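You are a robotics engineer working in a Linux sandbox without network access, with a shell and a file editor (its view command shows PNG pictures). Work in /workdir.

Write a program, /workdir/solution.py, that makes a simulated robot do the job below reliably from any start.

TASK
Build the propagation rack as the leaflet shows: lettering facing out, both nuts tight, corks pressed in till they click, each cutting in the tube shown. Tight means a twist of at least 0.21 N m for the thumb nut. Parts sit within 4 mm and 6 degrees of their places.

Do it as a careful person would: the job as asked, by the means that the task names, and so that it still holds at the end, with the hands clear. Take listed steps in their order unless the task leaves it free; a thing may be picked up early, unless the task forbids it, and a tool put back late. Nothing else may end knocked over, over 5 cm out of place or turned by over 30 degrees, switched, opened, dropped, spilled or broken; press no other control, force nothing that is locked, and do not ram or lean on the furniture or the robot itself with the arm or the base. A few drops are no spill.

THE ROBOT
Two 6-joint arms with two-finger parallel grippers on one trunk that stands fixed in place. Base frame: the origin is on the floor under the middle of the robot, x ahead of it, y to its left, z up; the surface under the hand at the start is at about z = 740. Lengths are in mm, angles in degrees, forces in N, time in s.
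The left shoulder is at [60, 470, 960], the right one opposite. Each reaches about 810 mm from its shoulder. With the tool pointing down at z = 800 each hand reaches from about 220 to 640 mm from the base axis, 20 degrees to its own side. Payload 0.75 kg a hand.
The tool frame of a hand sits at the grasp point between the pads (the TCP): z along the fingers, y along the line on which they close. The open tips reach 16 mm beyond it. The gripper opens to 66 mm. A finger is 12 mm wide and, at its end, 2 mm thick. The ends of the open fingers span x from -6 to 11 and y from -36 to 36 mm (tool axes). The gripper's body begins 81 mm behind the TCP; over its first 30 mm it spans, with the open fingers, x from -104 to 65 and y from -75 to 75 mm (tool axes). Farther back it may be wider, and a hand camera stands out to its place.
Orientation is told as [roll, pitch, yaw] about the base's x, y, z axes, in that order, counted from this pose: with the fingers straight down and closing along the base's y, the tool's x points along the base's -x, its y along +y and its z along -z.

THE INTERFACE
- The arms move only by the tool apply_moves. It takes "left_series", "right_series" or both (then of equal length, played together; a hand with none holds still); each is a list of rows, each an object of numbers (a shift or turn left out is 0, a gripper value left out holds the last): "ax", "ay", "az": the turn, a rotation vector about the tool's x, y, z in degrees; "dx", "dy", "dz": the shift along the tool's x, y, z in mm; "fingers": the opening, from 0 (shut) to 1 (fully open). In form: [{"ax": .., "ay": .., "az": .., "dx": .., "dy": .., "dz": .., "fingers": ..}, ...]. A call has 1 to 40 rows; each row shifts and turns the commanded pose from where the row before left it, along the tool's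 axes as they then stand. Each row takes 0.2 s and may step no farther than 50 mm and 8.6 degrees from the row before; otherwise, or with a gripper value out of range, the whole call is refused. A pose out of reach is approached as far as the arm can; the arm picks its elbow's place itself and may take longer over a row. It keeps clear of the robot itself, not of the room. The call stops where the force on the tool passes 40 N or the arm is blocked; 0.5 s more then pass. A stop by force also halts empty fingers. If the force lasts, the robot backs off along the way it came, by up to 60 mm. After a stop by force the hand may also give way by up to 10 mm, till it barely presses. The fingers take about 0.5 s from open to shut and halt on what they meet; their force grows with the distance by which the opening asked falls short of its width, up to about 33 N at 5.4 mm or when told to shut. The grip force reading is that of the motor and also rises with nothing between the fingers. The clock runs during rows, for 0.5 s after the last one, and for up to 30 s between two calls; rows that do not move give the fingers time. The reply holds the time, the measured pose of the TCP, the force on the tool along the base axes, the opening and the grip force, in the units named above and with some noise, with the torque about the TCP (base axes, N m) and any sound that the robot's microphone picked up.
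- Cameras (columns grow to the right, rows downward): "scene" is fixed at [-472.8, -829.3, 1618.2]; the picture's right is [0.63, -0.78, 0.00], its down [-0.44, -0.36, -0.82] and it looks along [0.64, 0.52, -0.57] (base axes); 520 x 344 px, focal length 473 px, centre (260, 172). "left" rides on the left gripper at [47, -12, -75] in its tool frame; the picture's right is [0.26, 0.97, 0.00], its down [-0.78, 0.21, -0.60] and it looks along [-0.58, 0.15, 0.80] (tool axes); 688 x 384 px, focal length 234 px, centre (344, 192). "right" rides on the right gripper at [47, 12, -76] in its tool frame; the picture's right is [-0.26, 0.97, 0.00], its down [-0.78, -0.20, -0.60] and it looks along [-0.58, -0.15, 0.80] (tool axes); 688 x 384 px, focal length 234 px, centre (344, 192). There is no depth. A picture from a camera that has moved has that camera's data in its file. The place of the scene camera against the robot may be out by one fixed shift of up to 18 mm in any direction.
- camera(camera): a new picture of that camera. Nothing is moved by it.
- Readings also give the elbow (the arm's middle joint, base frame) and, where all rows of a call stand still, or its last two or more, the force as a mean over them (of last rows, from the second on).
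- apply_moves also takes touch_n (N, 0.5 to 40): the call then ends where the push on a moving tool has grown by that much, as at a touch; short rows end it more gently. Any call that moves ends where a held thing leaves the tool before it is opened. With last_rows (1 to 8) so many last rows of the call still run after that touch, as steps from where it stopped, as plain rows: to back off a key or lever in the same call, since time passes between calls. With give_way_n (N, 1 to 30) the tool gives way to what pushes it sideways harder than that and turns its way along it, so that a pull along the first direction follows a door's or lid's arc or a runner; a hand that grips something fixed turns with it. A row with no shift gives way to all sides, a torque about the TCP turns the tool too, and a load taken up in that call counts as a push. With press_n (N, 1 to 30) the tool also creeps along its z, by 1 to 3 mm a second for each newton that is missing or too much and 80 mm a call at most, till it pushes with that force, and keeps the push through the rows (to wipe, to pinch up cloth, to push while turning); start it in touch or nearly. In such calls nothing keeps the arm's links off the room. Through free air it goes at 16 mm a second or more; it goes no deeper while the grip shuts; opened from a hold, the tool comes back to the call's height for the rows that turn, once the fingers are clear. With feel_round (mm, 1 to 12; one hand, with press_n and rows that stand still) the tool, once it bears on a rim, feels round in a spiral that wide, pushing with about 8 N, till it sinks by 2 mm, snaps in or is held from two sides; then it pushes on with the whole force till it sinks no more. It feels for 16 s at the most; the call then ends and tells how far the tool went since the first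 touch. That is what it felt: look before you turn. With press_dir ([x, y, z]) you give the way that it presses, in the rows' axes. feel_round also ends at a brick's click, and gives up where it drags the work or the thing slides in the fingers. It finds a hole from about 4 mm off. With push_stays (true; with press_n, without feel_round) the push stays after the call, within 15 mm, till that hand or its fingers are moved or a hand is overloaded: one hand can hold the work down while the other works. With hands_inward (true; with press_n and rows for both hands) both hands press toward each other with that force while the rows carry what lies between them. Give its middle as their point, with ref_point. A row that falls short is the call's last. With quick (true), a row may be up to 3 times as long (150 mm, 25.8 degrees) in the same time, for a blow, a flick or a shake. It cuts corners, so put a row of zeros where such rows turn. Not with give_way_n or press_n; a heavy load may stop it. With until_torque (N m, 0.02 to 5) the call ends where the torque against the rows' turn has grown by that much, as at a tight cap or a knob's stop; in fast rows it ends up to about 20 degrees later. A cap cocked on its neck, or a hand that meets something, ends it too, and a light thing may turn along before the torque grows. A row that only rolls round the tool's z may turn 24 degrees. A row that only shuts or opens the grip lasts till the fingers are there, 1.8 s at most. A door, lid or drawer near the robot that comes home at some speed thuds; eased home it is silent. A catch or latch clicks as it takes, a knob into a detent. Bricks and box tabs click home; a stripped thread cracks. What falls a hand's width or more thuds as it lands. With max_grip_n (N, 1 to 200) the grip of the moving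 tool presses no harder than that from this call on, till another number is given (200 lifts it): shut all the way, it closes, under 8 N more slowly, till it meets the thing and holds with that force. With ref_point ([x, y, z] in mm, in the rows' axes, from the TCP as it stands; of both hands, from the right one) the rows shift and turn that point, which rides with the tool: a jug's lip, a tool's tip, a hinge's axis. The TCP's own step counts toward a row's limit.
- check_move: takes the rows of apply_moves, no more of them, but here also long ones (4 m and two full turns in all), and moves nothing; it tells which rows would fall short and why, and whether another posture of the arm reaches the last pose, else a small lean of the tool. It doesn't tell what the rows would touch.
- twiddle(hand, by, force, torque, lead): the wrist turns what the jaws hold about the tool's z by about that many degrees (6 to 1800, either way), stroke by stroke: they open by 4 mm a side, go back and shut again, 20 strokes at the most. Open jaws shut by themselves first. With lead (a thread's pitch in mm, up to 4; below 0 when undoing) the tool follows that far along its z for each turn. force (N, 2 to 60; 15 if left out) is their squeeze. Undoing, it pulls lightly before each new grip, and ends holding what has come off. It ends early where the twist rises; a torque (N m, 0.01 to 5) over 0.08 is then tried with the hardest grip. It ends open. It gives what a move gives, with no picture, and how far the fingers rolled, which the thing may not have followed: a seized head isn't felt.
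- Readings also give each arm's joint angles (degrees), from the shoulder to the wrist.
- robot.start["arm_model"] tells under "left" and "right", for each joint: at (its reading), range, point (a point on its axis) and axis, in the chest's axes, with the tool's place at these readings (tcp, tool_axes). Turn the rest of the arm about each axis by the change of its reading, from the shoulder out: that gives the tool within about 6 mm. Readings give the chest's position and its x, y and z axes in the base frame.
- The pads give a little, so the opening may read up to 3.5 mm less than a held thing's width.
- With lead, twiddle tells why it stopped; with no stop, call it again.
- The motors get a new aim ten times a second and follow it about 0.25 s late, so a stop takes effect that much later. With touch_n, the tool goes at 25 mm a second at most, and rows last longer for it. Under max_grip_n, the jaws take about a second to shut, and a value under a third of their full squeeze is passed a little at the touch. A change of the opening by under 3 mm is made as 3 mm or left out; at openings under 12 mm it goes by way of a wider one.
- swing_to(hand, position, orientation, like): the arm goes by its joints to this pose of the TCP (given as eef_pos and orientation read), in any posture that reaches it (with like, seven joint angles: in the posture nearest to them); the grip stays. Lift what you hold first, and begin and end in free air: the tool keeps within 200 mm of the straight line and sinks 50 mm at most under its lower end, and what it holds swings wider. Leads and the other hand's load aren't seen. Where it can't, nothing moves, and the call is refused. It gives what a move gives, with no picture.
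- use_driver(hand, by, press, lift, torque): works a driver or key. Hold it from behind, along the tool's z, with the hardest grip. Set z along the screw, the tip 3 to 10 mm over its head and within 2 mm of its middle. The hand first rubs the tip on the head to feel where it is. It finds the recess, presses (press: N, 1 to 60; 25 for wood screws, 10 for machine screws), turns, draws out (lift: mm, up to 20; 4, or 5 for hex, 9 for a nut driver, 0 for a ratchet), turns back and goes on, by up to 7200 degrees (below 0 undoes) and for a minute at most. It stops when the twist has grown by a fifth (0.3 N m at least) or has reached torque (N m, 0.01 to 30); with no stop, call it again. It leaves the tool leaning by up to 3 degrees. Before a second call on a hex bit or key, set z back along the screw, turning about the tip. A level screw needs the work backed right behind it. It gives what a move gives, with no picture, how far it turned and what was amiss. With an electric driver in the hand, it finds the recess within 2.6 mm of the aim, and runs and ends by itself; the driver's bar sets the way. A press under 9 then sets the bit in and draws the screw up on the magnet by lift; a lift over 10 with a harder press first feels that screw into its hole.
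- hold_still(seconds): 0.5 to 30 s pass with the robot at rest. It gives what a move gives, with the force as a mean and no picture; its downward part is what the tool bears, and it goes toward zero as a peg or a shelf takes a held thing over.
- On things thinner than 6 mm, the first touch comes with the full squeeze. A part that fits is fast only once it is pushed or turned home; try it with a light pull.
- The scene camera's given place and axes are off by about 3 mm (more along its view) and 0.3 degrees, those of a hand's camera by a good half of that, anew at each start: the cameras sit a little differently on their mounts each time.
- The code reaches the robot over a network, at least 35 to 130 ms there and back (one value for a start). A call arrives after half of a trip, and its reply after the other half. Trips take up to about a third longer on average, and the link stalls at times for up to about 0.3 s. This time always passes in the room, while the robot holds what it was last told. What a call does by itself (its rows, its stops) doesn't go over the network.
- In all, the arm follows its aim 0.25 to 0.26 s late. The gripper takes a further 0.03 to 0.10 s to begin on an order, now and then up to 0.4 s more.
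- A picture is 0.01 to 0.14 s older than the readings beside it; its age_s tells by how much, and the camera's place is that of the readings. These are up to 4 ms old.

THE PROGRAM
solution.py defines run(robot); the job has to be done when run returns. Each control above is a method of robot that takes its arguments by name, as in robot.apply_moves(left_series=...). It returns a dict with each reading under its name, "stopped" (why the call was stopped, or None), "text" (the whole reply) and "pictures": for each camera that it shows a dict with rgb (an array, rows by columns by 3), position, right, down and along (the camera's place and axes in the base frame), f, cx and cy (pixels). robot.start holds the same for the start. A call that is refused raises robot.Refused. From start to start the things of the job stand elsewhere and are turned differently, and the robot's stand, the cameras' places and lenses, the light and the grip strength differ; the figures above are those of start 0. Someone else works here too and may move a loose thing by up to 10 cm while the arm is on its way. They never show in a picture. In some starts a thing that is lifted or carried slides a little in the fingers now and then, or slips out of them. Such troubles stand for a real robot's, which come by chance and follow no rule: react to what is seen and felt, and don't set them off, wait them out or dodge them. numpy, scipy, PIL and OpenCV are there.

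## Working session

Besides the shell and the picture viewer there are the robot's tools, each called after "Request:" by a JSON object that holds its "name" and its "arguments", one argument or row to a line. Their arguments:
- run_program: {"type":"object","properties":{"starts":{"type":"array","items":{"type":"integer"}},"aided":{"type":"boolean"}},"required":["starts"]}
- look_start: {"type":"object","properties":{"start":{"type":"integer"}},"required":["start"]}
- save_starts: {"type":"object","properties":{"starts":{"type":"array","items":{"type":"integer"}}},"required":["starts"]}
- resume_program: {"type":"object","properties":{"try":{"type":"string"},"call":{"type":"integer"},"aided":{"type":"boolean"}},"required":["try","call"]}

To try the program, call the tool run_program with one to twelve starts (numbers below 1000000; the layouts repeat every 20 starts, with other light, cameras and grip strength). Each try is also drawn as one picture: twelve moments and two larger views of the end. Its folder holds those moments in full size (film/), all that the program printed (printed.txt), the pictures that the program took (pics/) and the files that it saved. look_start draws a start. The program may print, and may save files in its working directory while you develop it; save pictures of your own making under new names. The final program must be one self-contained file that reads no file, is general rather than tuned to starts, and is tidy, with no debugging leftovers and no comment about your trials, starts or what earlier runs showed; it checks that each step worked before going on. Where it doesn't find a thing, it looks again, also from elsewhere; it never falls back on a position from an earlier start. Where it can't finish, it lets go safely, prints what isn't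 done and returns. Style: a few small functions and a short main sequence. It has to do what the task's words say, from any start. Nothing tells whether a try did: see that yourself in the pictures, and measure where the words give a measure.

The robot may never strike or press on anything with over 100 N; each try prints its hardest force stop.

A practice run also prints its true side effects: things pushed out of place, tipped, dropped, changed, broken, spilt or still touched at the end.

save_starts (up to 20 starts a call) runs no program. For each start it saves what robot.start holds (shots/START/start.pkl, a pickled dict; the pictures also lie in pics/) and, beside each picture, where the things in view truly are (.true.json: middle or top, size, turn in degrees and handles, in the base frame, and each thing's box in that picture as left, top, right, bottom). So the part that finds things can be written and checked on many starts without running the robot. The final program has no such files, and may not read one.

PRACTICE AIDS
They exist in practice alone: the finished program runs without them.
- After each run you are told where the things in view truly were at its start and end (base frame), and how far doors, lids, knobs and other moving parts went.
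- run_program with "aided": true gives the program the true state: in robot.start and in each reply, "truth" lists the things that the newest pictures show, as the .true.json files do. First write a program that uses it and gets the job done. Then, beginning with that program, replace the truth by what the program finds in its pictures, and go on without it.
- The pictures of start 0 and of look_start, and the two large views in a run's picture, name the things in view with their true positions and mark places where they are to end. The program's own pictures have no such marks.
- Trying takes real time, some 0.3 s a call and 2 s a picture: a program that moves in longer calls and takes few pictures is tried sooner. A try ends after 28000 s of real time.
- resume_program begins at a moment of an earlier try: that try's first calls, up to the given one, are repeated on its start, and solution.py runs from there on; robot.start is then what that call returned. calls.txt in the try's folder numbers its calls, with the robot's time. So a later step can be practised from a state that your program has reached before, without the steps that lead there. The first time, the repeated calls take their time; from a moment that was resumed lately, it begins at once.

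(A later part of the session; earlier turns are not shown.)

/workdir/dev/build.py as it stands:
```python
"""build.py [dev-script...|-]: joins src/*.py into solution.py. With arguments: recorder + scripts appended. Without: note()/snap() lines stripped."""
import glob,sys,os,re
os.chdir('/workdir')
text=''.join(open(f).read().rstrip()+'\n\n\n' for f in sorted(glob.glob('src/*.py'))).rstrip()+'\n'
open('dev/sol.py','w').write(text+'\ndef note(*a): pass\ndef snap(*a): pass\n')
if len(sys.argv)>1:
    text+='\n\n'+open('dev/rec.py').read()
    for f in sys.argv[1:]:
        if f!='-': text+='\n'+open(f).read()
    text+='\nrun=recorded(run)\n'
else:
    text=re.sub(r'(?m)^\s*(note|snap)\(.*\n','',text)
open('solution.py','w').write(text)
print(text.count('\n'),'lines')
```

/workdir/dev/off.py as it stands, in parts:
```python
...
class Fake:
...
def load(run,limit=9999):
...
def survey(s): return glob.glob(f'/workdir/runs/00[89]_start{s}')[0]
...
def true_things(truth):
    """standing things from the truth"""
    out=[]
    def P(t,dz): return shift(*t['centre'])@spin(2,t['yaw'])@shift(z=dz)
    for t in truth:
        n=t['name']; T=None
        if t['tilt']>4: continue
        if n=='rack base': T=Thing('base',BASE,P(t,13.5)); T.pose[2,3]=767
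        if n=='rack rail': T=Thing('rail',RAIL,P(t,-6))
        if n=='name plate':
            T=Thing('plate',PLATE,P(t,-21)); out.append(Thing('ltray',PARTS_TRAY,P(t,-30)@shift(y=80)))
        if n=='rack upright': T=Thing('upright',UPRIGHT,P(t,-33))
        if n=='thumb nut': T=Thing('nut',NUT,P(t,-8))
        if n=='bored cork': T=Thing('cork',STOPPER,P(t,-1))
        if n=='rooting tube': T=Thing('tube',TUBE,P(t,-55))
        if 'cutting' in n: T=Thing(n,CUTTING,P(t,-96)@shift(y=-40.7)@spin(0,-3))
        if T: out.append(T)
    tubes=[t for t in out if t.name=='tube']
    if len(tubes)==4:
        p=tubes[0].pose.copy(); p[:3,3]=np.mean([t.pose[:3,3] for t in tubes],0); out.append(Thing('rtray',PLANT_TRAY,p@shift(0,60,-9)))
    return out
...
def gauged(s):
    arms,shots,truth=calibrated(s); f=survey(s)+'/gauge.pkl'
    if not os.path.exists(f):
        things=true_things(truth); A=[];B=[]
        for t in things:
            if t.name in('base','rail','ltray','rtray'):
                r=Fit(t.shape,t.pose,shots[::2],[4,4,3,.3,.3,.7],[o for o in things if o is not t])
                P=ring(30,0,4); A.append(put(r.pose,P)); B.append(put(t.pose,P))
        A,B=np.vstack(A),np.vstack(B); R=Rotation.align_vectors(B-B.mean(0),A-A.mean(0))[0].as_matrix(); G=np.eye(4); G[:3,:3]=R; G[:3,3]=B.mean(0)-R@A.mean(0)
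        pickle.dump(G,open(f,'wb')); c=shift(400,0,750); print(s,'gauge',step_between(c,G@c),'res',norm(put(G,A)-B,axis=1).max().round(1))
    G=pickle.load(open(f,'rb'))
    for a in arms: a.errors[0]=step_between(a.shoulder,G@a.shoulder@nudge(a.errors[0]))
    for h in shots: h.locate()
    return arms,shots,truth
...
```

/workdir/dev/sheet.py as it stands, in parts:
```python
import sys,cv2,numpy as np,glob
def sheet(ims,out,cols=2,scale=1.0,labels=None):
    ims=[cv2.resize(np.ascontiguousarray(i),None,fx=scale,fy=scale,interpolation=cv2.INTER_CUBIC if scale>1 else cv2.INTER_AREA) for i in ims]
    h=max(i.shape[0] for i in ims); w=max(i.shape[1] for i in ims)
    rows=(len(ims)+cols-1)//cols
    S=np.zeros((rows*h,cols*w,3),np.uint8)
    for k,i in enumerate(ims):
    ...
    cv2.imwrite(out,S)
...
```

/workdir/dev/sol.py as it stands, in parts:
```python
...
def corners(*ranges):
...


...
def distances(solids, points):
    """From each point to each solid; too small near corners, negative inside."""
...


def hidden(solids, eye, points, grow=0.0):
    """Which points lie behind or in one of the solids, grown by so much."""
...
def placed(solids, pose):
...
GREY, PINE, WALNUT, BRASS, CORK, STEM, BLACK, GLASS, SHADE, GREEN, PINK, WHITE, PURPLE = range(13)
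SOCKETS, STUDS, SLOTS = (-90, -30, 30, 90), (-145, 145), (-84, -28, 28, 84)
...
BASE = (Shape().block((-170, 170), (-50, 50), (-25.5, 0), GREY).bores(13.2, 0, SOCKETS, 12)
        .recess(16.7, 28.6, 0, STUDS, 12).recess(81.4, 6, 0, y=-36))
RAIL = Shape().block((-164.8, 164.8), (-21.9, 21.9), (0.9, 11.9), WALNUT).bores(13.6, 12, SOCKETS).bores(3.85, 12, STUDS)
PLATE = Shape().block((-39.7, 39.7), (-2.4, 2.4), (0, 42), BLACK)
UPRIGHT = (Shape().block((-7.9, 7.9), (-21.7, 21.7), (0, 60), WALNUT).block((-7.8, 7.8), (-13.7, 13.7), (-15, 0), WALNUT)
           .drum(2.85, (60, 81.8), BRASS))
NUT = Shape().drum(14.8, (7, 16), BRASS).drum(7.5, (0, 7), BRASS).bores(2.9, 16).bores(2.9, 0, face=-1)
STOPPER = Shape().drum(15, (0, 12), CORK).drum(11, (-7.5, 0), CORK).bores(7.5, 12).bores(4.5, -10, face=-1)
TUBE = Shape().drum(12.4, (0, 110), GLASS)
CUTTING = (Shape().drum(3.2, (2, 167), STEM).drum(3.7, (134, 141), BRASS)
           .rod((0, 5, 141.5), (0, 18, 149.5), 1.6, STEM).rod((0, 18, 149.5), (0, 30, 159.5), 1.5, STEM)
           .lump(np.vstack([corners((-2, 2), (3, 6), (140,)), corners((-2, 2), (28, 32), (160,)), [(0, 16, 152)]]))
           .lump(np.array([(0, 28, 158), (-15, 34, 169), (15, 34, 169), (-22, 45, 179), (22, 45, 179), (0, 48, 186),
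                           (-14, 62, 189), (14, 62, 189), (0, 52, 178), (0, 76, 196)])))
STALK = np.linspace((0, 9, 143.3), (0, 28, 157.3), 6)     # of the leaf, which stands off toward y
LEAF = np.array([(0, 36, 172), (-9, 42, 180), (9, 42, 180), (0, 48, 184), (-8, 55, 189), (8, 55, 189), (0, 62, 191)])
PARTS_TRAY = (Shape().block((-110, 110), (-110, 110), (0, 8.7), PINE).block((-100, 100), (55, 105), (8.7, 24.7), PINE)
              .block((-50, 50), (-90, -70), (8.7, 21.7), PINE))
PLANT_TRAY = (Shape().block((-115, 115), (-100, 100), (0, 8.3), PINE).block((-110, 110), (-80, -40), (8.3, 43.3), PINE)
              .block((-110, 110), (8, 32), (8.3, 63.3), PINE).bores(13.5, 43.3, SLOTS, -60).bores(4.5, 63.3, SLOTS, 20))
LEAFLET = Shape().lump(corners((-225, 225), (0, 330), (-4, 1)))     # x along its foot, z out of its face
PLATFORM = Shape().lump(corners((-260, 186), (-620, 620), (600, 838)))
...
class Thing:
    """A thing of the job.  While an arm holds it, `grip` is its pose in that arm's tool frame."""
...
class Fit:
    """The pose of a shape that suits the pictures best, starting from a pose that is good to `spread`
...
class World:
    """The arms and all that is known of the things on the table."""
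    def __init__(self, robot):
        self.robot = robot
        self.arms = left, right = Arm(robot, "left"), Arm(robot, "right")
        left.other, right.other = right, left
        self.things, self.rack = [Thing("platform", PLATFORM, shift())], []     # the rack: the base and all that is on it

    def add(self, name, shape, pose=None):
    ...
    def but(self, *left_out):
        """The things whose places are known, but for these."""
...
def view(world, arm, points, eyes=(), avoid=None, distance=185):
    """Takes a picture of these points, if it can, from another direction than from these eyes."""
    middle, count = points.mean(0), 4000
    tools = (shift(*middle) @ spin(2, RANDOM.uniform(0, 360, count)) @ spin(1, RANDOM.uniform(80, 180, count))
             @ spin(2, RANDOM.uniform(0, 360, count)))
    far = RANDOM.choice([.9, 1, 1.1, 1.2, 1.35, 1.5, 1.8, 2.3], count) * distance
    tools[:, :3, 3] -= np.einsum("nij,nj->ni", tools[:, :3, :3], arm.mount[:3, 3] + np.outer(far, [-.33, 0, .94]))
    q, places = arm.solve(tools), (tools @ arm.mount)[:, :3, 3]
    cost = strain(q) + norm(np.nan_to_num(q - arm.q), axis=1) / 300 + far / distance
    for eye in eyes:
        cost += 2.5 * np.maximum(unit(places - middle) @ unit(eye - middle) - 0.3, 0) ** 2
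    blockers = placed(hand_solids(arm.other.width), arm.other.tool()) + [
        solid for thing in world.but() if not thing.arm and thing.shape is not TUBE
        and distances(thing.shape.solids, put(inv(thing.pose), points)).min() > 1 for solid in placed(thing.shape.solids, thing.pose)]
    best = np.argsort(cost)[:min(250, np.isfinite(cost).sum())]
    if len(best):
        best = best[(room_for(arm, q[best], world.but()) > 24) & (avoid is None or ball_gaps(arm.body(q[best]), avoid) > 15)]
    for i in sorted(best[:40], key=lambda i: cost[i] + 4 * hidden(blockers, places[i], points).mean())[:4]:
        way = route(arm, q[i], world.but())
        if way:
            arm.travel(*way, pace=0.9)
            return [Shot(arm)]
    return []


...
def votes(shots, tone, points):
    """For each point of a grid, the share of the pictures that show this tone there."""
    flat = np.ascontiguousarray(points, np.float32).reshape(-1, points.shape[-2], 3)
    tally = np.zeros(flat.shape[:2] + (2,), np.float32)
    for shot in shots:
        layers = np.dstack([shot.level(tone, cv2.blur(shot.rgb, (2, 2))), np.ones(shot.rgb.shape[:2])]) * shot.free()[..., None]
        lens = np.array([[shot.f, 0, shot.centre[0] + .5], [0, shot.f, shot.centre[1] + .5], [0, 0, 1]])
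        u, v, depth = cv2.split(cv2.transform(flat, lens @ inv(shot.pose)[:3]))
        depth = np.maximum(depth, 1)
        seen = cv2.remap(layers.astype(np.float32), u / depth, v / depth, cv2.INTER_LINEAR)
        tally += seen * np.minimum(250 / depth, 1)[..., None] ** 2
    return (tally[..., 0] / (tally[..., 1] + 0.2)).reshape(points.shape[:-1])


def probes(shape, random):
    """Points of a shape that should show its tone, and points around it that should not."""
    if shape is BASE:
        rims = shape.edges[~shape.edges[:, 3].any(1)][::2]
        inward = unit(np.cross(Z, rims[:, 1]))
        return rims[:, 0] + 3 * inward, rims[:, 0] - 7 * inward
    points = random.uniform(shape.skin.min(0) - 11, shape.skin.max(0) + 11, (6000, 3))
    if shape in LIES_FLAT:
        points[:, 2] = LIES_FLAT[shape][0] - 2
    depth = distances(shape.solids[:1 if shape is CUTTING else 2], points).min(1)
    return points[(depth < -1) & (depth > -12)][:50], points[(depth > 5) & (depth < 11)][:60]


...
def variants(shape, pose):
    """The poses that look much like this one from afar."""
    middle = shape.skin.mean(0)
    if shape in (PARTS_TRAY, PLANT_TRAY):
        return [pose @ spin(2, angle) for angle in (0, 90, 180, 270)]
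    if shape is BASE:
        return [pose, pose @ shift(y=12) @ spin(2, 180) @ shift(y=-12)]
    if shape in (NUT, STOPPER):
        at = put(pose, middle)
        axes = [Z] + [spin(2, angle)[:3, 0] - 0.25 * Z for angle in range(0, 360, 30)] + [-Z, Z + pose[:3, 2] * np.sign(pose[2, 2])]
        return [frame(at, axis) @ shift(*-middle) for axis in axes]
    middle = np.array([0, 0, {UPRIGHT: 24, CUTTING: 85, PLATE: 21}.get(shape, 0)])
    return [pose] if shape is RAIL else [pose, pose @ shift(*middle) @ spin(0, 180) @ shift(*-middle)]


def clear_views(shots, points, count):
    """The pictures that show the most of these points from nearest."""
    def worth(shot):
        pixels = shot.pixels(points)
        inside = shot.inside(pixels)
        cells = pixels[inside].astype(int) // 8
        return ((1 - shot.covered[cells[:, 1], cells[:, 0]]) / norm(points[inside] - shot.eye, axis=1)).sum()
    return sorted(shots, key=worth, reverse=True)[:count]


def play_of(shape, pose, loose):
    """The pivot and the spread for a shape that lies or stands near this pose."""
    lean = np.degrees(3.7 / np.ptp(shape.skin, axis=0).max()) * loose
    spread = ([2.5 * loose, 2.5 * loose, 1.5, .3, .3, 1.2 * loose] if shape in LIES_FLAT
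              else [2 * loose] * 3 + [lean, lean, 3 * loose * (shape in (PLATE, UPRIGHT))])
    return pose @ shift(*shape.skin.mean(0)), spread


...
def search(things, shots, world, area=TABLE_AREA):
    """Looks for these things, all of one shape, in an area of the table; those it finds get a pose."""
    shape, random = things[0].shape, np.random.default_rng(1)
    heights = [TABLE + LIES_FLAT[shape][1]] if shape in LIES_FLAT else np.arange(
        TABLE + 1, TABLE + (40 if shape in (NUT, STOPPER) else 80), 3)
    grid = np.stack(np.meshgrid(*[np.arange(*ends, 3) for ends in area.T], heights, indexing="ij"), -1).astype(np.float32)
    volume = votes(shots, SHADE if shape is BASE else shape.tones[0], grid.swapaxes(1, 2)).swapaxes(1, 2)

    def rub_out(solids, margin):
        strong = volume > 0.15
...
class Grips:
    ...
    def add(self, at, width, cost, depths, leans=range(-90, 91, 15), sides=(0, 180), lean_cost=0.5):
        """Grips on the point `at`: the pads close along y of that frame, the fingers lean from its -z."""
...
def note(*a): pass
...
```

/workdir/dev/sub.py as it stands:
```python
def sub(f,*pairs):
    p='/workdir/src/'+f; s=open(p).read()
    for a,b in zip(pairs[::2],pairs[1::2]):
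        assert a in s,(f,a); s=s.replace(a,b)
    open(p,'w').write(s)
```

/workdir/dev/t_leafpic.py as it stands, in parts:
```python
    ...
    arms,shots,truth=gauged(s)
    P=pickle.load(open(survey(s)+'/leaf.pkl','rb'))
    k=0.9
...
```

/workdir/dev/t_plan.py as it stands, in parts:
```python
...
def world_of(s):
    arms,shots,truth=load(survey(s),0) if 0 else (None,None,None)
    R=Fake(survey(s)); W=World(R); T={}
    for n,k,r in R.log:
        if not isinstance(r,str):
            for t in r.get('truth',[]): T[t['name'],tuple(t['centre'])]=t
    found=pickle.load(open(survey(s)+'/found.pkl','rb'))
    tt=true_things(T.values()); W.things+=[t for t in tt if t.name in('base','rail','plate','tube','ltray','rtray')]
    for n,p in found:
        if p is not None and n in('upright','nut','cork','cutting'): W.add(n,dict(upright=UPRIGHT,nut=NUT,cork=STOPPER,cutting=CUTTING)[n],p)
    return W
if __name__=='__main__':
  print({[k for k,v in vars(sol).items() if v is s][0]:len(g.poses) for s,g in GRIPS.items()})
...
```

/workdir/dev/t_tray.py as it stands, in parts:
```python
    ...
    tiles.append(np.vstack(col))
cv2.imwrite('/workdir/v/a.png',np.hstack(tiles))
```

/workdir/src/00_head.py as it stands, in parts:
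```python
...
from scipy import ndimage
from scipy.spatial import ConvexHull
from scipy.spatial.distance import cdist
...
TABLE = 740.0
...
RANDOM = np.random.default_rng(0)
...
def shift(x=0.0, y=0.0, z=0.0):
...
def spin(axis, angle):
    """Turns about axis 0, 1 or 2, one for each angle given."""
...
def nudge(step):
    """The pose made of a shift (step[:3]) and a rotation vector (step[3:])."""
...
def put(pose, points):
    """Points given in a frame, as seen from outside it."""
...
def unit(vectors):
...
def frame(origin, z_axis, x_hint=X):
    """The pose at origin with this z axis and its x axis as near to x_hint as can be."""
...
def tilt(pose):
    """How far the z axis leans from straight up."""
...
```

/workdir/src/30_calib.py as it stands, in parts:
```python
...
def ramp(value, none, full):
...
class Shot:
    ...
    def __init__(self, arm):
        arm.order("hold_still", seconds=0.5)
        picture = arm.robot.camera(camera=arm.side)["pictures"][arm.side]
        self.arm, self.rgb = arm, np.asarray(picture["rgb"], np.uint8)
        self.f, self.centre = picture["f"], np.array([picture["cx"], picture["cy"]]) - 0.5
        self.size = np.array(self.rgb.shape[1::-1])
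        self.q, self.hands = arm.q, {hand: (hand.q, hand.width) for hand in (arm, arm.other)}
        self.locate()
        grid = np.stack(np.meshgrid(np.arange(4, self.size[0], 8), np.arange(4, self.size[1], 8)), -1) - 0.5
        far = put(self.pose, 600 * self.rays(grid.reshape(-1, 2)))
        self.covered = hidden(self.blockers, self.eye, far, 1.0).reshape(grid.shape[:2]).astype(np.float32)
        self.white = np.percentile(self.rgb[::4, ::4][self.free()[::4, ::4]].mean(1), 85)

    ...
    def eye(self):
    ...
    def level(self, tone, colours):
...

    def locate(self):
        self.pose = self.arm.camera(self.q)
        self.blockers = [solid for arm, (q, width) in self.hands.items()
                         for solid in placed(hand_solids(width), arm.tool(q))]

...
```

```bash
cd /workdir; export OMP_NUM_THREADS=1 OPENBLAS_NUM_THREADS=1; cat > src/50_find.py <<'E'
# ---------------------------------------------------------------- finding the things

TABLE_AREA = np.array([[150.0, -760.0], [790.0, 640.0]])
LIES_FLAT = {BASE: (0, 26.5), RAIL: (12, 12), PARTS_TRAY: (8.7, 8.7), PLANT_TRAY: (8.3, 8.3)}  # top face: z, height
ENOUGH = {BASE: .36, RAIL: .42, PARTS_TRAY: .23, PLANT_TRAY: .23, PLATE: .35, UPRIGHT: .38, NUT: .38, STOPPER: .38,
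          TUBE: .25, CUTTING: .36}    # the least match of a thing that is where it is expected
CLEARLY = 0.25     # so much more leaves no doubt


def votes(shots, tone, points):
    """For each point of a grid, the share of the pictures that show this tone there."""
    flat = np.ascontiguousarray(points, np.float32).reshape(-1, points.shape[-2], 3)
    tally = np.zeros(flat.shape[:2] + (2,), np.float32)
    for shot in shots:
        lens = np.array([[shot.f, 0, shot.centre[0] + .5], [0, shot.f, shot.centre[1] + .5], [0, 0, 1]])
        u, v, depth = cv2.split(cv2.transform(flat, lens @ inv(shot.pose)[:3]))
        depth = np.maximum(depth, 1)
        tally += cv2.remap(shot.layers(tone), u / depth, v / depth, cv2.INTER_LINEAR) * np.minimum(250 / depth, 1)[..., None] ** 2
    return (tally[..., 0] / (tally[..., 1] + 50)).reshape(points.shape[:-1])


def probes(shape):
    """Points of a shape that should show its tone, and points around it that should not."""
    if shape is BASE:
        rims = shape.edges[~shape.edges[:, 3].any(1)][::2]
        inward = unit(np.cross(Z, rims[:, 1]))
        return rims[:, 0] + 3 * inward, rims[:, 0] - 7 * inward
    points = RANDOM.uniform(shape.skin.min(0) - 11, shape.skin.max(0) + 11, (9000, 3))
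    if shape in LIES_FLAT:
        points[:, 2] = LIES_FLAT[shape][0] - 2
    depth = distances(shape.solids[:1 if shape is CUTTING else 2], points).min(1)
    return points[(depth < -1) & (depth > -12)][:70], points[(depth > 5) & (depth < 11)][:80]


def guess(shape, volume, origin):
    """The pose that best puts the shape where the votes are."""
    core, shell = probes(shape)
    flat, centre = shape in LIES_FLAT, core.mean(0)
    padded = np.pad(ndimage.gaussian_filter(volume, 0.6), 1)

    def scores(poses):
        cells = np.clip((put(poses, np.vstack([core, shell])) - origin) / 3 + 1.5, 0, np.array(padded.shape) - 1).astype(int)
        found = padded[cells[..., 0], cells[..., 1], 1 if flat else cells[..., 2]]
        return found[..., :len(core)].mean(-1) - found[..., len(core):].mean(-1)

    def shaken(poses, reach, angle):
        turns = RANDOM.normal(0, angle, poses.shape[:-2] + (3,)) * [not flat, not flat, 1]
        change = np.tile(np.eye(4), poses.shape[:-2] + (1, 1))
        change[..., :3, :3] = Rotation.from_rotvec(turns.reshape(-1, 3), degrees=True).as_matrix().reshape(turns.shape + (3,))
        change[..., :3, 3] = RANDOM.normal(0, reach, turns.shape) * [1, 1, not flat]
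        return poses @ shift(*centre) @ change @ shift(*-centre)

    count, patches = 12000, ndimage.label(volume >= 0.45 * volume.max())[0]
    chance = 1 / (np.bincount(patches.ravel())[patches[patches > 0]] + np.ptp(core, axis=0).max() * 8)
    spots = RANDOM.choice(np.argwhere(patches) * 3 + origin, count, p=chance / chance.sum())
    poses = spin(2, RANDOM.uniform(0, 360, count))
    if not flat:
        lean = np.where(RANDOM.random(count) < 0.8, RANDOM.normal(90, 15, count), RANDOM.uniform(0, 180, count))
        poses = poses @ spin(0, lean) @ spin(2, RANDOM.uniform(0, 360, count))
    poses[:, :3, 3] = spots - np.einsum("nij,nj->ni", poses[:, :3, :3], RANDOM.choice(core, count))
    poses = poses[np.argsort(-scores(poses))[:50]]
    for reach in (8, 6, 4, 3, 2, 1.5, 1, 1, .6):
        tries = shaken(np.repeat(poses[:, None], 30, 1), reach, np.degrees(reach / np.ptp(core, axis=0).max() * 1.5))
        tries[:, 0] = poses
        poses = tries[np.arange(len(poses)), scores(tries).argmax(1)]
    if flat:
        poses[:, 2, 3] = TABLE + LIES_FLAT[shape][1] - LIES_FLAT[shape][0]
    return poses[scores(poses).argmax()]


def squared(pose, shape):
    """The pose, tipped about the shape's middle till its most upright axis is plumb."""
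    up, middle = pose[2, :3], shape.skin.mean(0)
    axis = np.eye(3)[abs(up).argmax()] * np.sign(up[abs(up).argmax()])
    turn = unit(np.cross(axis, up)) * np.degrees(np.arccos(min(axis @ up, 1)))
    return pose @ nudge(np.r_[middle, turn]) @ shift(*-middle)


def rolled(pose, shots):
    """A cutting's pose, turned about its stem till the leaf's stalk lies where the pictures show it."""
    poses = pose @ spin(2, np.arange(0, 360, 5))
    return poses[votes(shots, STEM, put(poses, STALK)).mean(1).argmax()]


def variants(shape, pose, shots):
    """The poses that look much like this one from afar."""
    def flipped(z):
        return pose @ shift(z=z) @ spin(0, 180) @ shift(z=-z)

    if shape in (PARTS_TRAY, PLANT_TRAY):
        return list(pose @ spin(2, np.arange(0, 360, 90)))
    if shape is BASE:
        return [pose @ shift(x, 12) @ spin(2, angle) @ shift(y=-12) for x in (0, -60, 60) for angle in (0, 180)]
    if shape in (NUT, STOPPER):
        middle = shape.skin.mean(0)
        axes = [Z, -Z, Z + pose[:3, 2] * np.sign(pose[2, 2])] + [spin(2, angle)[:3, 0] + 0.4 * Z for angle in range(0, 360, 30)]
        return [frame(put(pose, middle), axis) @ shift(*-middle) for axis in axes]
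    if shape is CUTTING:
        return [rolled(way @ shift(z=z), shots) for way in (pose, flipped(85)) for z in (0, -7, 7)]
    if shape is UPRIGHT:
        return [pose, flipped(24), squared(pose, shape), squared(flipped(24), shape)]
    return [pose, squared(pose, shape)]


def clear_views(shots, points, count):
    """The pictures that show the most of these points from nearest."""
    def worth(shot):
        pixels = shot.pixels(points)
        inside = shot.inside(pixels)
        cells = pixels[inside].astype(int) // 8
        return ((1 - shot.covered[cells[:, 1], cells[:, 0]]) / norm(points[inside] - shot.eye, axis=1)).sum()
    return sorted(shots, key=worth, reverse=True)[:count]


def play_of(shape, pose, loose):
    """The pivot and the spread for a shape that lies or stands near this pose."""
    lean = np.degrees(3.7 / np.ptp(shape.skin, axis=0).max()) * loose
    spread = ([2.5 * loose, 2.5 * loose, 1.5, .3, .3, 1.2 * loose] if shape in LIES_FLAT
              else [2 * loose] * 3 + [lean, lean, 3 * loose * (shape in (PLATE, UPRIGHT, CUTTING))])
    return pose @ shift(z=shape.skin[:, 2].mean()), spread


def best_fit(world, thing, poses, shots):
    """Fits the thing from each of these poses, till one leaves no doubt, and refines the best."""
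    def fitted(pose, loose):
        pivot, spread = play_of(thing.shape, pose, loose)
        return Fit(thing.shape, pose, clear_views(shots, put(pose, thing.shape.skin[::3]), 7), spread, world.but(thing), pivot)

    fits = []
    for pose in poses:
        fits.append(fitted(pose, 1.3))
        if thing.shape in (NUT, STOPPER) and fits[-1].match > 0.75:
            break
    best = fitted(max(fits, key=lambda fit: fit.match).pose, 0.6)
    best.margin = best.match * ramp(best.seen, 4, 12) - ENOUGH[thing.shape]
    note("fit", thing.name, put(best.pose, thing.shape.skin.mean(0)), tilt(best.pose), best.match, best.seen, np.array([f.match for f in fits]))
    return best


def search(world, things, shots, area=TABLE_AREA):
    """Looks for these things, all of one shape, in an area of the table; those it finds get a pose."""
    shape = things[0].shape
    heights = [TABLE + LIES_FLAT[shape][1]] if shape in LIES_FLAT else np.arange(
        TABLE + 1, TABLE + (46 if shape in (NUT, STOPPER) else 80), 3)
    grid = np.stack(np.meshgrid(*[np.arange(*ends, 3) for ends in area.T], heights, indexing="ij"), -1).astype(np.float32)
    volume = votes(shots, SHADE if shape is BASE else shape.tones[0], grid.swapaxes(1, 2)).swapaxes(1, 2)

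    def rub_out(other, pose, margin):
        strong = volume > 0.1
        volume[strong] *= distances(placed(other.solids, pose), grid[strong]).min(1) > margin

    for other in world.but():
        if not other.arm:
            rub_out(other.shape, other.pose, 8 if other.shape in (LEAFLET, RAIL) else 3 if shape.tones[0] in other.shape.tones else -1)
    fits = []
    while len(fits) < len(things) + 3 and sum(fit.margin > CLEARLY for fit in fits) < len(things) and volume.max() > 0.2:
        pose = guess(shape, volume, grid[0, 0, 0])
        fit = best_fit(world, things[0], variants(shape, pose, shots), shots)
        if fit.margin > CLEARLY or shape not in LIES_FLAT:
            rub_out(shape, fit.pose if fit.margin > CLEARLY / 2 else pose, 4)
        fits.append(fit)
    for fit in sorted(fits, key=lambda fit: -fit.margin):
        free = [thing for thing in things if thing.pose is None]
        if free and fit.margin > CLEARLY / 2 and not overlaps(world, shape, fit.pose):
            free[0].pose = fit.pose


def overlaps(world, shape, pose):
    """Whether another thing of this shape is known to be there."""
    return any(other.shape is shape and norm(other.points().mean(0) - put(pose, shape.skin[::3]).mean(0)) < 20 for other in world.but())
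E
cat > src/56_all.py <<'E'
# ---------------------------------------------------------------- finding everything

HOLDERS = {PARTS_TRAY: {PLATE: [shift(0, -80, 9)], UPRIGHT: [shift(x, 80, 24.5) for x in (-50, 50)]},
           PLANT_TRAY: {TUBE: [shift(x, -60, 9) for x in SLOTS], CUTTING: [shift(x, 18, 7.3) @ spin(0, -3) for x in SLOTS]}}
LEAVES = {"green cutting": GREEN, "pink cutting": PINK, "white cutting": WHITE, "purple cutting": PURPLE}


def missing(world, shape=None):
    return [thing for thing in world.things if thing.pose is None and shape in (None, thing.shape)]


def look_in_holders(world, shots):
    for tray in world.but():
        for shape, offsets in HOLDERS.get(tray.shape, {}).items():
            for pose in tray.pose @ np.array(offsets):
                if missing(world, shape) and not overlaps(world, shape, pose):
                    thing = missing(world, shape)[0]
                    fit = best_fit(world, thing, [pose], shots)
                    if fit.margin > CLEARLY / 4:
                        thing.pose = fit.pose


def tell_leaves_apart(cuttings, shots):
    """Deals the places of these cuttings out among them by the colours of the leaves."""
    poses = np.array([cutting.pose for cutting in cuttings])
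    suits = np.array([votes(shots, LEAVES[cutting.name], put(poses, LEAF)).mean(1) for cutting in cuttings])
    note("leaves", suits)
    for cutting, pose in zip(cuttings, poses[linear_sum_assignment(-suits)[1]]):
        cutting.pose = pose


def lettering(plate, shots):
    """How much of the plate's front (its -y face) and of its back looks white; a hidden face gets a middling mark."""
    marks = []
    for side in (-1, 1):
        face = put(plate.pose, corners(np.linspace(-30, 30, 40), [2.5 * side], np.linspace(24, 33, 6)))
        facing = [shot for shot in shots if side * unit(shot.eye - face.mean(0)) @ plate.pose[:3, 1] > 0.3]
        marks.append(1 - np.median(votes(clear_views(facing, face, 4), BLACK, face[None])) if facing else 0.2)
    return marks


def find_missing(world, shots, area=TABLE_AREA):
    """Looks for all things whose places are not known."""
    sought = missing(world)
    for shape in (RAIL, BASE, PARTS_TRAY, PLANT_TRAY, None, UPRIGHT, NUT, STOPPER, CUTTING, PLATE, TUBE):
        if shape is None:
            look_in_holders(world, shots)
        elif missing(world, shape):
            search(world, missing(world, shape), shots, area)
    found = [thing for thing in sought if thing.pose is not None]
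    cuttings = [thing for thing in sought if thing.shape is CUTTING]
    if cuttings and not missing(world, CUTTING):
        tell_leaves_apart(cuttings, shots)
    for plate in found:
        if plate.shape is PLATE:
            note("lettering", np.array(lettering(plate, shots)))
E
cd dev; python3 - <<'E'
from sub import sub
sub('00_head.py','from scipy.spatial import ConvexHull','from scipy.optimize import linear_sum_assignment\nfrom scipy.spatial import ConvexHull')
sub('30_calib.py','''    def locate(self):''','''    def layers(self, tone):
        """Two maps in bytes: where this tone is seen, and where anything is."""
        if tone not in self.maps:
            self.maps[tone] = np.uint8(255 * self.free() * self.level(tone, cv2.blur(self.rgb, (2, 2))))
        return np.dstack([self.maps[tone], np.uint8(255) * self.free()])

    def locate(self):''','''        self.size = np.array(self.rgb.shape[1::-1])
''','''        self.size, self.maps = np.array(self.rgb.shape[1::-1]), {}
''')
E
cat > t_find.py <<'E'
from off import *
def log(*a): LOG.append(a)
sol.note=log
NAMES={'base':'rack base','rail':'rack rail','plate':'name plate','upright':'rack upright','nut':'thumb nut','cork':'bored cork','tube':'rooting tube'}
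def world_of(arms):
    W=World.__new__(World); W.arms=arms; W.things=[Thing('platform',PLATFORM,shift())]; W.rack=[]
    for name,shape,n in(('rail',RAIL,1),('base',BASE,1),('ltray',PARTS_TRAY,1),('rtray',PLANT_TRAY,1),('plate',PLATE,1),('upright',UPRIGHT,2),('nut',NUT,2),('tube',TUBE,4),('cork',STOPPER,4)):
        for _ in range(n): W.add(name,shape)
    for n in LEAVES: W.add(n,CUTTING)
    return W
def middle(t): return put(t.pose,(t.shape.skin.min(0)+t.shape.skin.max(0))/2)
if __name__=='__main__':
  for s in map(int,sys.argv[1:]):
    arms,shots,truth=gauged(s); shots=shots[:24]; LOG=[]; t0=time.process_time()
    W=world_of(arms); L=pickle.load(open(survey(s)+'/leaf.pkl','rb')); W.add('leaflet',LEAFLET,pickle.load(open(survey(s)+'/gauge.pkl','rb'))@L)
    find_missing(W,shots)
    print('START',s,'cpu',round(time.process_time()-t0),'missing',[t.name for t in missing(W)])
    for t in W.but():
        c=[x for x in truth if x['name']==NAMES.get(t.name,t.name)]
        if c:
            x=min(c,key=lambda x:norm(middle(t)-x['centre'])); d=norm(middle(t)-x['centre']); dt=tilt(t.pose)-x['tilt']
            if d>(2.5 if t.shape is not CUTTING else 6) or abs(dt)>3: print('   OFF',t.name,middle(t).round(0),'d',round(d,1),'tilt',round(tilt(t.pose)),round(x['tilt']))
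    for a in LOG:
        if a[0]=='fit':
            _,name,p,ti,m,seen,al=a; th=[t for t in W.things if t.name==name][0]; mg=m-ENOUGH[th.shape]
            used=any(t.shape is th.shape and norm(put(t.pose,t.shape.skin.mean(0))-p)<.01 for t in W.but())
            if (used and mg<.2) or (not used and mg>0): print('  ','weak ' if used else 'false',name,p.round(0),'tilt',round(ti),'mg',round(mg,2),'seen',round(seen),np.sort(al)[::-1][:3])
        elif a[0]=='leaves':
            i,j=linear_sum_assignment(-a[1]); M=a[1][:,j]; print('   leaves',np.diag(M),(M-2*np.diag(np.diag(M))).max(1))
        else: print('  ',*a)
    pickle.dump([(t.name,t.pose) for t in W.things],open(survey(s)+'/found.pkl','wb'))
E
cd ..; python3 dev/build.py -; cd dev; (python3 t_find.py 0 1 2 3 4 5 6 7 8 9 > /tmp/a.txt 2>&1 &  python3 t_find.py 10 11 12 13 14 15 16 17 18 19 > /tmp/b.txt 2>&1; wait); cat /tmp/a.txt /tmp/b.txt
```

```text
1780 lines
START 0 cpu 14 missing ['nut']
   OFF nut [387. 263. 756.] d 1.0 tilt 6 0
   OFF cork [335. 228. 761.] d 53.9 tilt 1 0
   OFF cork [329. 146. 761.] d 136.3 tilt 0 0
   OFF cork [335. 282. 769.] d 8.8 tilt 179 0
   weak  tube [ 306. -493.  805.] tilt 1 mg 0.14 seen 221 [0.4]
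   false nut [388. 263. 764.] tilt 173 mg 0.16 seen 287 [0.52 0.31 0.31]
   weak  cork [335. 282. 769.] tilt 179 mg 0.16 seen 371 [0.54 0.46 0.45]
   leaves [0.66 0.82 0.9  0.82] [0.02 0.02 0.29 0.02]
   lettering [0.2 0.7]
START 1 cpu 16 missing ['cork', 'cork', 'cork']
   OFF nut [437. 300. 757.] d 1.2 tilt 10 0
   OFF nut [437. 211. 756.] d 1.5 tilt 11 0
   false ltray [435. 255. 748.] tilt 0 mg 0.19 seen 1732 [0.42 0.33 0.31]
   false ltray [435. 255. 748.] tilt 0 mg 0.19 seen 1666 [0.42 0.33 0.31]
   weak  tube [ 371. -428.  804.] tilt 1 mg 0.12 seen 204 [0.37]
   weak  tube [ 371. -484.  805.] tilt 0 mg 0.08 seen 198 [0.33]
   weak  cork [385. 336. 761.] tilt 0 mg 0.18 seen 233 [0.57 0.39 0.39]
   leaves [0.33 0.75 0.94 0.81] [0.   0.02 0.38 0.  ]
   lettering [0.2 1. ]
START 2 cpu 13 missing ['cork']
   OFF plate [386. 355. 770.] d 1.4 tilt 4 0
   OFF nut [488. 400. 757.] d 0.4 tilt 7 0
   OFF nut [488. 310. 757.] d 0.5 tilt 8 0
   OFF purple cutting [ 293. -281.  800.] d 63.0 tilt 77 78
   false cork [435. 382. 769.] tilt 177 mg 0.11 seen 305 [0.48 0.45 0.44]
   leaves [0.58 0.9  0.96 0.08] [0.01 0.01 0.63 0.  ]
   lettering [1. 1.]
START 3 cpu 12 missing ['cork']
   OFF nut [437. 260. 756.] d 1.2 tilt 4 0
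   OFF cork [440. 203. 762.] d 92.7 tilt 1 0
   weak  tube [ 343. -446.  804.] tilt 0 mg 0.17 seen 194 [0.42]
   false cork [385. 272. 771.] tilt 76 mg 0.01 seen 284 [0.39 0.38 0.37]
   leaves [0.61 0.71 0.93 0.79] [0.01 0.03 0.43 0.01]
   lettering [0.2 1. ]
START 4 cpu 16 missing []
   OFF nut [487. 309. 756.] d 1.7 tilt 8 0
   OFF nut [487. 399. 757.] d 1.6 tilt 8 0
   OFF tube [ 402. -224.  807.] d 4.6 tilt 2 0
   OFF tube [ 396. -279.  805.] d 3.1 tilt 1 0
   OFF tube [ 379. -389.  807.] d 3.0 tilt 2 0
   OFF cork [434. 327. 762.] d 109.0 tilt 1 0
   OFF cork [434. 381. 762.] d 54.5 tilt 2 0
   OFF cork [369. 230. 753.] d 216.7 tilt 58 0
   OFF cork [433. 435. 763.] d 3.6 tilt 2 0
   OFF pink cutting [ 543. -266.  735.] d 16.9 tilt 82 82
   OFF purple cutting [ 598. -316.  717.] d 49.6 tilt 96 95
   weak  plate [384. 354. 769.] tilt 0 mg 0.16 seen 218 [0.51]
   weak  tube [ 379. -389.  807.] tilt 2 mg 0.17 seen 224 [0.42]
   false upright [683. 143. 800.] tilt 78 mg 0.03 seen 338 [0.42 0.36 0.22]
   false cork [434. 381. 769.] tilt 178 mg 0.09 seen 375 [0.47 0.36 0.36]
   leaves [0.62 0.27 0.96 0.  ] [0.01 0.02 0.78 0.  ]
   lettering [0.96 1.  ]
START 5 cpu 12 missing ['cork']
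   OFF nut [388. 300. 756.] d 1.2 tilt 4 0
   OFF cork [335. 228. 761.] d 107.8 tilt 0 0
   OFF cork [335. 282. 761.] d 53.8 tilt 0 0
   weak  tube [ 318. -486.  804.] tilt 1 mg 0.19 seen 212 [0.44]
   false nut [ 782. -100.  745.] tilt 59 mg 0.02 seen 154 [0.4  0.38 0.37]
   false cork [363. 123. 755.] tilt 70 mg 0.07 seen 279 [0.45 0.43 0.43]
   leaves [0.58 0.78 0.88 0.84] [0.02 0.03 0.29 0.01]
   lettering [0.2 1. ]
START 6 cpu 11 missing []
   OFF nut [437. 349. 757.] d 1.1 tilt 8 0
   OFF nut [437. 260. 757.] d 1.0 tilt 11 0
   OFF white cutting [ 519. -526.  714.] d 63.8 tilt 87 90
   weak  tube [ 361. -444.  804.] tilt 1 mg 0.2 seen 202 [0.44]
   false purple cutting [ 515. -518.  740.] tilt 89 mg 0.15 seen 217 [0.51 0.5  0.49]
   weak  purple cutting [ 508. -516.  744.] tilt 87 mg 0.18 seen 215 [0.54 0.53 0.5 ]
   false purple cutting [ 442. -558.  743.] tilt 95 mg 0.15 seen 192 [0.47 0.46 0.45]
   leaves [0.64 0.91 0.9  0.87] [0.01 0.02 0.15 0.01]
   lettering [0.2  0.93]
START 7 cpu 7 missing []
   OFF nut [393. 181. 757.] d 0.9 tilt 5 0
   OFF nut [380. 261. 756.] d 1.3 tilt 5 0
   OFF cork [335. 228. 762.] d 108.1 tilt 1 0
   OFF cork [293. 158. 762.] d 183.1 tilt 1 0
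   OFF cork [335. 282. 762.] d 54.5 tilt 0 0
   leaves [0.63 0.87 0.89 0.8 ] [0.02 0.03 0.22 0.02]
   lettering [0.2  0.62]
START 8 cpu 17 missing ['nut', 'cork']
   OFF plate [286. 256. 771.] d 1.5 tilt 3 0
   OFF tube [ 304. -495.  804.] d 3.6 tilt 2 0
   OFF cork [368. 153. 762.] d 185.6 tilt 0 0
   OFF cork [335. 229. 762.] d 107.3 tilt 0 0
   OFF cork [335. 283. 762.] d 53.2 tilt 0 0
   OFF white cutting [ 504. -589.  717.] d 76.5 tilt 88 90
   OFF purple cutting [ 469. -362.  783.] d 50.0 tilt 86 86
   false nut [ 781. -106.  747.] tilt 62 mg 0.09 seen 162 [0.47 0.45 0.44]
   false cork [335. 337. 769.] tilt 179 mg 0.12 seen 347 [0.5  0.45 0.45]
   leaves [0.45 0.83 0.49 0.01] [0.03 0.   0.1  0.  ]
   lettering [0.2 1. ]
START 9 cpu 13 missing []
   OFF upright [586. 394. 765.] d 7.0 tilt 97 82
   OFF nut [438. 350. 756.] d 0.8 tilt 5 0
   OFF nut [437. 260. 757.] d 0.8 tilt 7 0
   OFF cork [440. 199. 762.] d 194.5 tilt 1 0
   OFF cork [385. 278. 762.] d 107.8 tilt 0 0
   OFF cork [385. 332. 762.] d 53.8 tilt 1 0
   OFF green cutting [ 260. -295.  707.] d 66.8 tilt 90 90
   leaves [0.01 0.94 0.95 0.9 ] [0.   0.02 0.79 0.  ]
   lettering [0.2 1. ]
START 10 cpu 12 missing ['cork']
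   OFF plate [286. 256. 770.] d 1.2 tilt 3 0
   OFF nut [384. 320. 756.] d 0.7 tilt 6 0
   OFF cork [335. 229. 762.] d 107.3 tilt 0 0
   OFF cork [335. 283. 762.] d 53.3 tilt 0 0
   false cork [308. 157. 769.] tilt 179 mg 0.12 seen 393 [0.5  0.38 0.37]
   leaves [0.62 0.82 0.9  0.79] [0.02 0.05 0.28 0.02]
   lettering [0.2  0.79]
START 11 cpu 14 missing []
   OFF nut [488. 210. 756.] d 0.8 tilt 5 0
   OFF cork [440. 134. 754.] d 148.4 tilt 64 0
   OFF cork [435. 228. 769.] d 54.4 tilt 179 0
   OFF cork [435. 282. 769.] d 8.7 tilt 179 0
   OFF green cutting [ 355. -360.  721.] d 44.7 tilt 94 94
   weak  tube [ 410. -440.  804.] tilt 1 mg 0.17 seen 206 [0.42]
   weak  tube [ 410. -497.  803.] tilt 1 mg 0.09 seen 191 [0.35]
   weak  cork [435. 228. 769.] tilt 179 mg 0.17 seen 337 [0.55 0.5  0.5 ]
   weak  cork [435. 282. 769.] tilt 179 mg 0.16 seen 296 [0.55 0.47 0.46]
   leaves [0.   0.92 0.92 0.87] [0.   0.02 0.75 0.  ]
   lettering [0.86 1.  ]
START 12 cpu 9 missing []
   OFF nut [439. 313. 756.] d 1.2 tilt 6 0
   OFF nut [437. 260. 756.] d 1.3 tilt 7 0
   OFF white cutting [ 465. -558.  722.] d 76.5 tilt 90 90
   weak  tube [ 370. -434.  803.] tilt 1 mg 0.2 seen 216 [0.44]
   leaves [0.78 0.91 0.71 0.94] [0.05 0.   0.2  0.  ]
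   lettering [0.2 0.3]
START 13 cpu 15 missing []
   OFF nut [383. 302. 756.] d 1.2 tilt 10 0
   OFF nut [392. 351. 757.] d 1.5 tilt 11 0
   OFF cork [327. 233. 761.] d 107.1 tilt 1 0
   OFF cork [359. 149. 761.] d 192.5 tilt 0 0
   OFF cork [330. 287. 761.] d 53.1 tilt 1 0
   OFF white cutting [ 413. -558.  762.] d 24.7 tilt 86 90
   false ltray [379. 258. 748.] tilt 0 mg 0.22 seen 1770 [0.45 0.39 0.38]
   weak  tube [ 320. -373.  804.] tilt 0 mg 0.13 seen 219 [0.38]
   weak  tube [ 320. -428.  805.] tilt 0 mg 0.15 seen 222 [0.4]
   weak  tube [ 319. -484.  805.] tilt 1 mg 0.08 seen 229 [0.34]
   false purple cutting [ 417. -463.  720.] tilt 177 mg 0.08 seen 33 [0.47 0.46 0.41]
   weak  purple cutting [ 427. -583.  745.] tilt 86 mg 0.13 seen 157 [0.49 0.48 0.48]
   leaves [0.6  0.65 0.75 0.82] [0.01 0.03 0.5  0.01]
   lettering [0.2 1. ]
START 14 cpu 11 missing []
   OFF nut [487. 309. 756.] d 1.1 tilt 10 0
   OFF nut [487. 399. 757.] d 1.4 tilt 10 0
   OFF green cutting [ 707. -384.  764.] d 6.5 tilt 89 90
   false ltray [488. 355. 748.] tilt 0 mg 0.23 seen 1438 [0.46 0.4  0.37]
   false ltray [488. 355. 748.] tilt 0 mg 0.23 seen 1438 [0.46 0.4  0.37]
   leaves [0.22 0.82 0.97 0.92] [0.   0.01 0.36 0.  ]
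   lettering [1.   0.93]
START 15 cpu 10 missing []
   OFF nut [487. 318. 757.] d 1.0 tilt 9 0
   OFF nut [484. 405. 757.] d 1.3 tilt 9 0
   OFF cork [435. 278. 762.] d 54.1 tilt 1 0
   OFF cork [459. 205. 761.] d 129.5 tilt 1 0
   weak  tube [ 416. -444.  804.] tilt 0 mg 0.11 seen 184 [0.35]
   leaves [0.69 0.84 0.95 0.89] [0.   0.   0.28 0.  ]
   lettering [0.99 0.58]
START 16 cpu 10 missing []
   OFF plate [331. 205. 769.] d 3.7 tilt 3 0
   OFF upright [490. 257. 798.] d 5.4 tilt 0 0
   OFF upright [492. 157. 797.] d 4.0 tilt 0 0
   OFF nut [433. 161. 756.] d 4.7 tilt 6 0
   OFF nut [426. 225. 755.] d 5.0 tilt 3 0
   OFF cork [381. 179. 761.] d 107.2 tilt 1 0
   OFF cork [380. 233. 761.] d 53.4 tilt 1 0
   OFF cork [339. 118. 761.] d 174.0 tilt 0 0
   OFF cork [380. 287. 761.] d 5.2 tilt 0 0
   leaves [0.35 0.83 0.91 0.84] [0.   0.02 0.24 0.  ]
   lettering [0.2 1. ]
START 17 cpu 14 missing ['cork', 'cork']
   OFF base [513.  35. 754.] d 2.6 tilt 0 0
   OFF plate [390. 356. 769.] d 5.5 tilt 2 0
   OFF upright [550. 304. 798.] d 4.8 tilt 1 0
   OFF upright [637. 466. 748.] d 6.9 tilt 90 90
   OFF nut [492. 284. 757.] d 4.3 tilt 8 0
   OFF nut [492. 350. 757.] d 5.0 tilt 8 0
   OFF tube [ 382. -388.  804.] d 2.9 tilt 0 0
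   OFF cork [440. 247. 761.] d 81.6 tilt 1 0
   OFF cork [442. 436. 762.] d 6.9 tilt 1 0
   OFF green cutting [ 380. -171.  715.] d 74.0 tilt 102 78
   false cork [440. 328. 769.] tilt 178 mg 0.1 seen 332 [0.49 0.46 0.45]
   false cork [441. 382. 769.] tilt 179 mg 0.12 seen 323 [0.5  0.44 0.43]
   leaves [0.   0.95 0.96 0.92] [0.   0.   0.42 0.  ]
   lettering [0.95 0.98]
START 18 cpu 9 missing []
   OFF upright [577. 345. 765.] d 0.9 tilt 71 66
   OFF nut [438. 350. 756.] d 0.9 tilt 3 0
   OFF nut [443. 240. 756.] d 0.7 tilt 6 0
   OFF cork [385. 278. 761.] d 53.8 tilt 1 0
   OFF cork [300. 206. 753.] d 152.1 tilt 1 0
   weak  tube [ 347. -436.  804.] tilt 1 mg 0.1 seen 205 [0.34]
   leaves [0.68 0.93 0.96 0.94] [0.   0.   0.13 0.  ]
   lettering [0.2  0.82]
START 19 cpu 11 missing []
   OFF nut [436. 165. 757.] d 1.5 tilt 10 0
   OFF nut [438. 234. 757.] d 1.3 tilt 7 0
   OFF cork [385. 128. 761.] d 107.8 tilt 2 0
   OFF cork [385. 182. 762.] d 53.8 tilt 1 0
   OFF cork [264.  83. 742.] d 196.2 tilt 1 0
   weak  tube [ 370. -528.  805.] tilt 0 mg 0.17 seen 202 [0.42]
   weak  tube [ 371. -583.  805.] tilt 2 mg 0.16 seen 203 [0.4]
   leaves [0.32 0.9  0.84 0.78] [0.   0.05 0.24 0.02]
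   lettering [0.2 1. ]
```

```bash
cd /workdir/dev; export OMP_NUM_THREADS=1 OPENBLAS_NUM_THREADS=1; cat > t_let.py <<'E'
from off import *
rows=[]
for s in (0,2,4,8,11,12,14,15,17):
    arms,shots,truth=gauged(s); P=dict(pickle.load(open(survey(s)+'/found.pkl','rb')))['plate']; row=[]; txt=[]
    for side in(-1,1):
        g=np.stack(np.meshgrid(np.arange(-40,40,.5)*-side,[2.5*side],np.arange(42,0,-.5),indexing='ij'),-1)[:,0].swapaxes(0,1); pts=put(P,g.reshape(-1,3)); c=pts.mean(0)
        f=lambda h:side*unit(h.eye-c)@P[:3,1]
        hs=sorted([h for h in shots if h.inside(h.pixels(pts)).all() and not hidden(h.blockers,h.eye,pts[::97]).any()],key=lambda h:-f(h)/norm(h.eye-c))[:4]
        for h in hs:
            im=(cv2.remap(h.rgb,h.pixels(pts).reshape(g.shape[:2]+(2,)).astype('f4'),None,cv2.INTER_CUBIC)*(220/h.white)).clip(0,255).astype('u1')[:,:,::-1].copy()
            cv2.putText(im,'%.2f %d'%(f(h),norm(h.eye-c)),(0,82),0,.4,(0,0,255)); row.append(im)
        row+=[row[-1]*0]*(4-len(hs))
    rows.append(np.hstack(row))
cv2.imwrite('/workdir/v/a.png',np.vstack(rows))
E
python3 t_let.py
```

```text
(no output)
```

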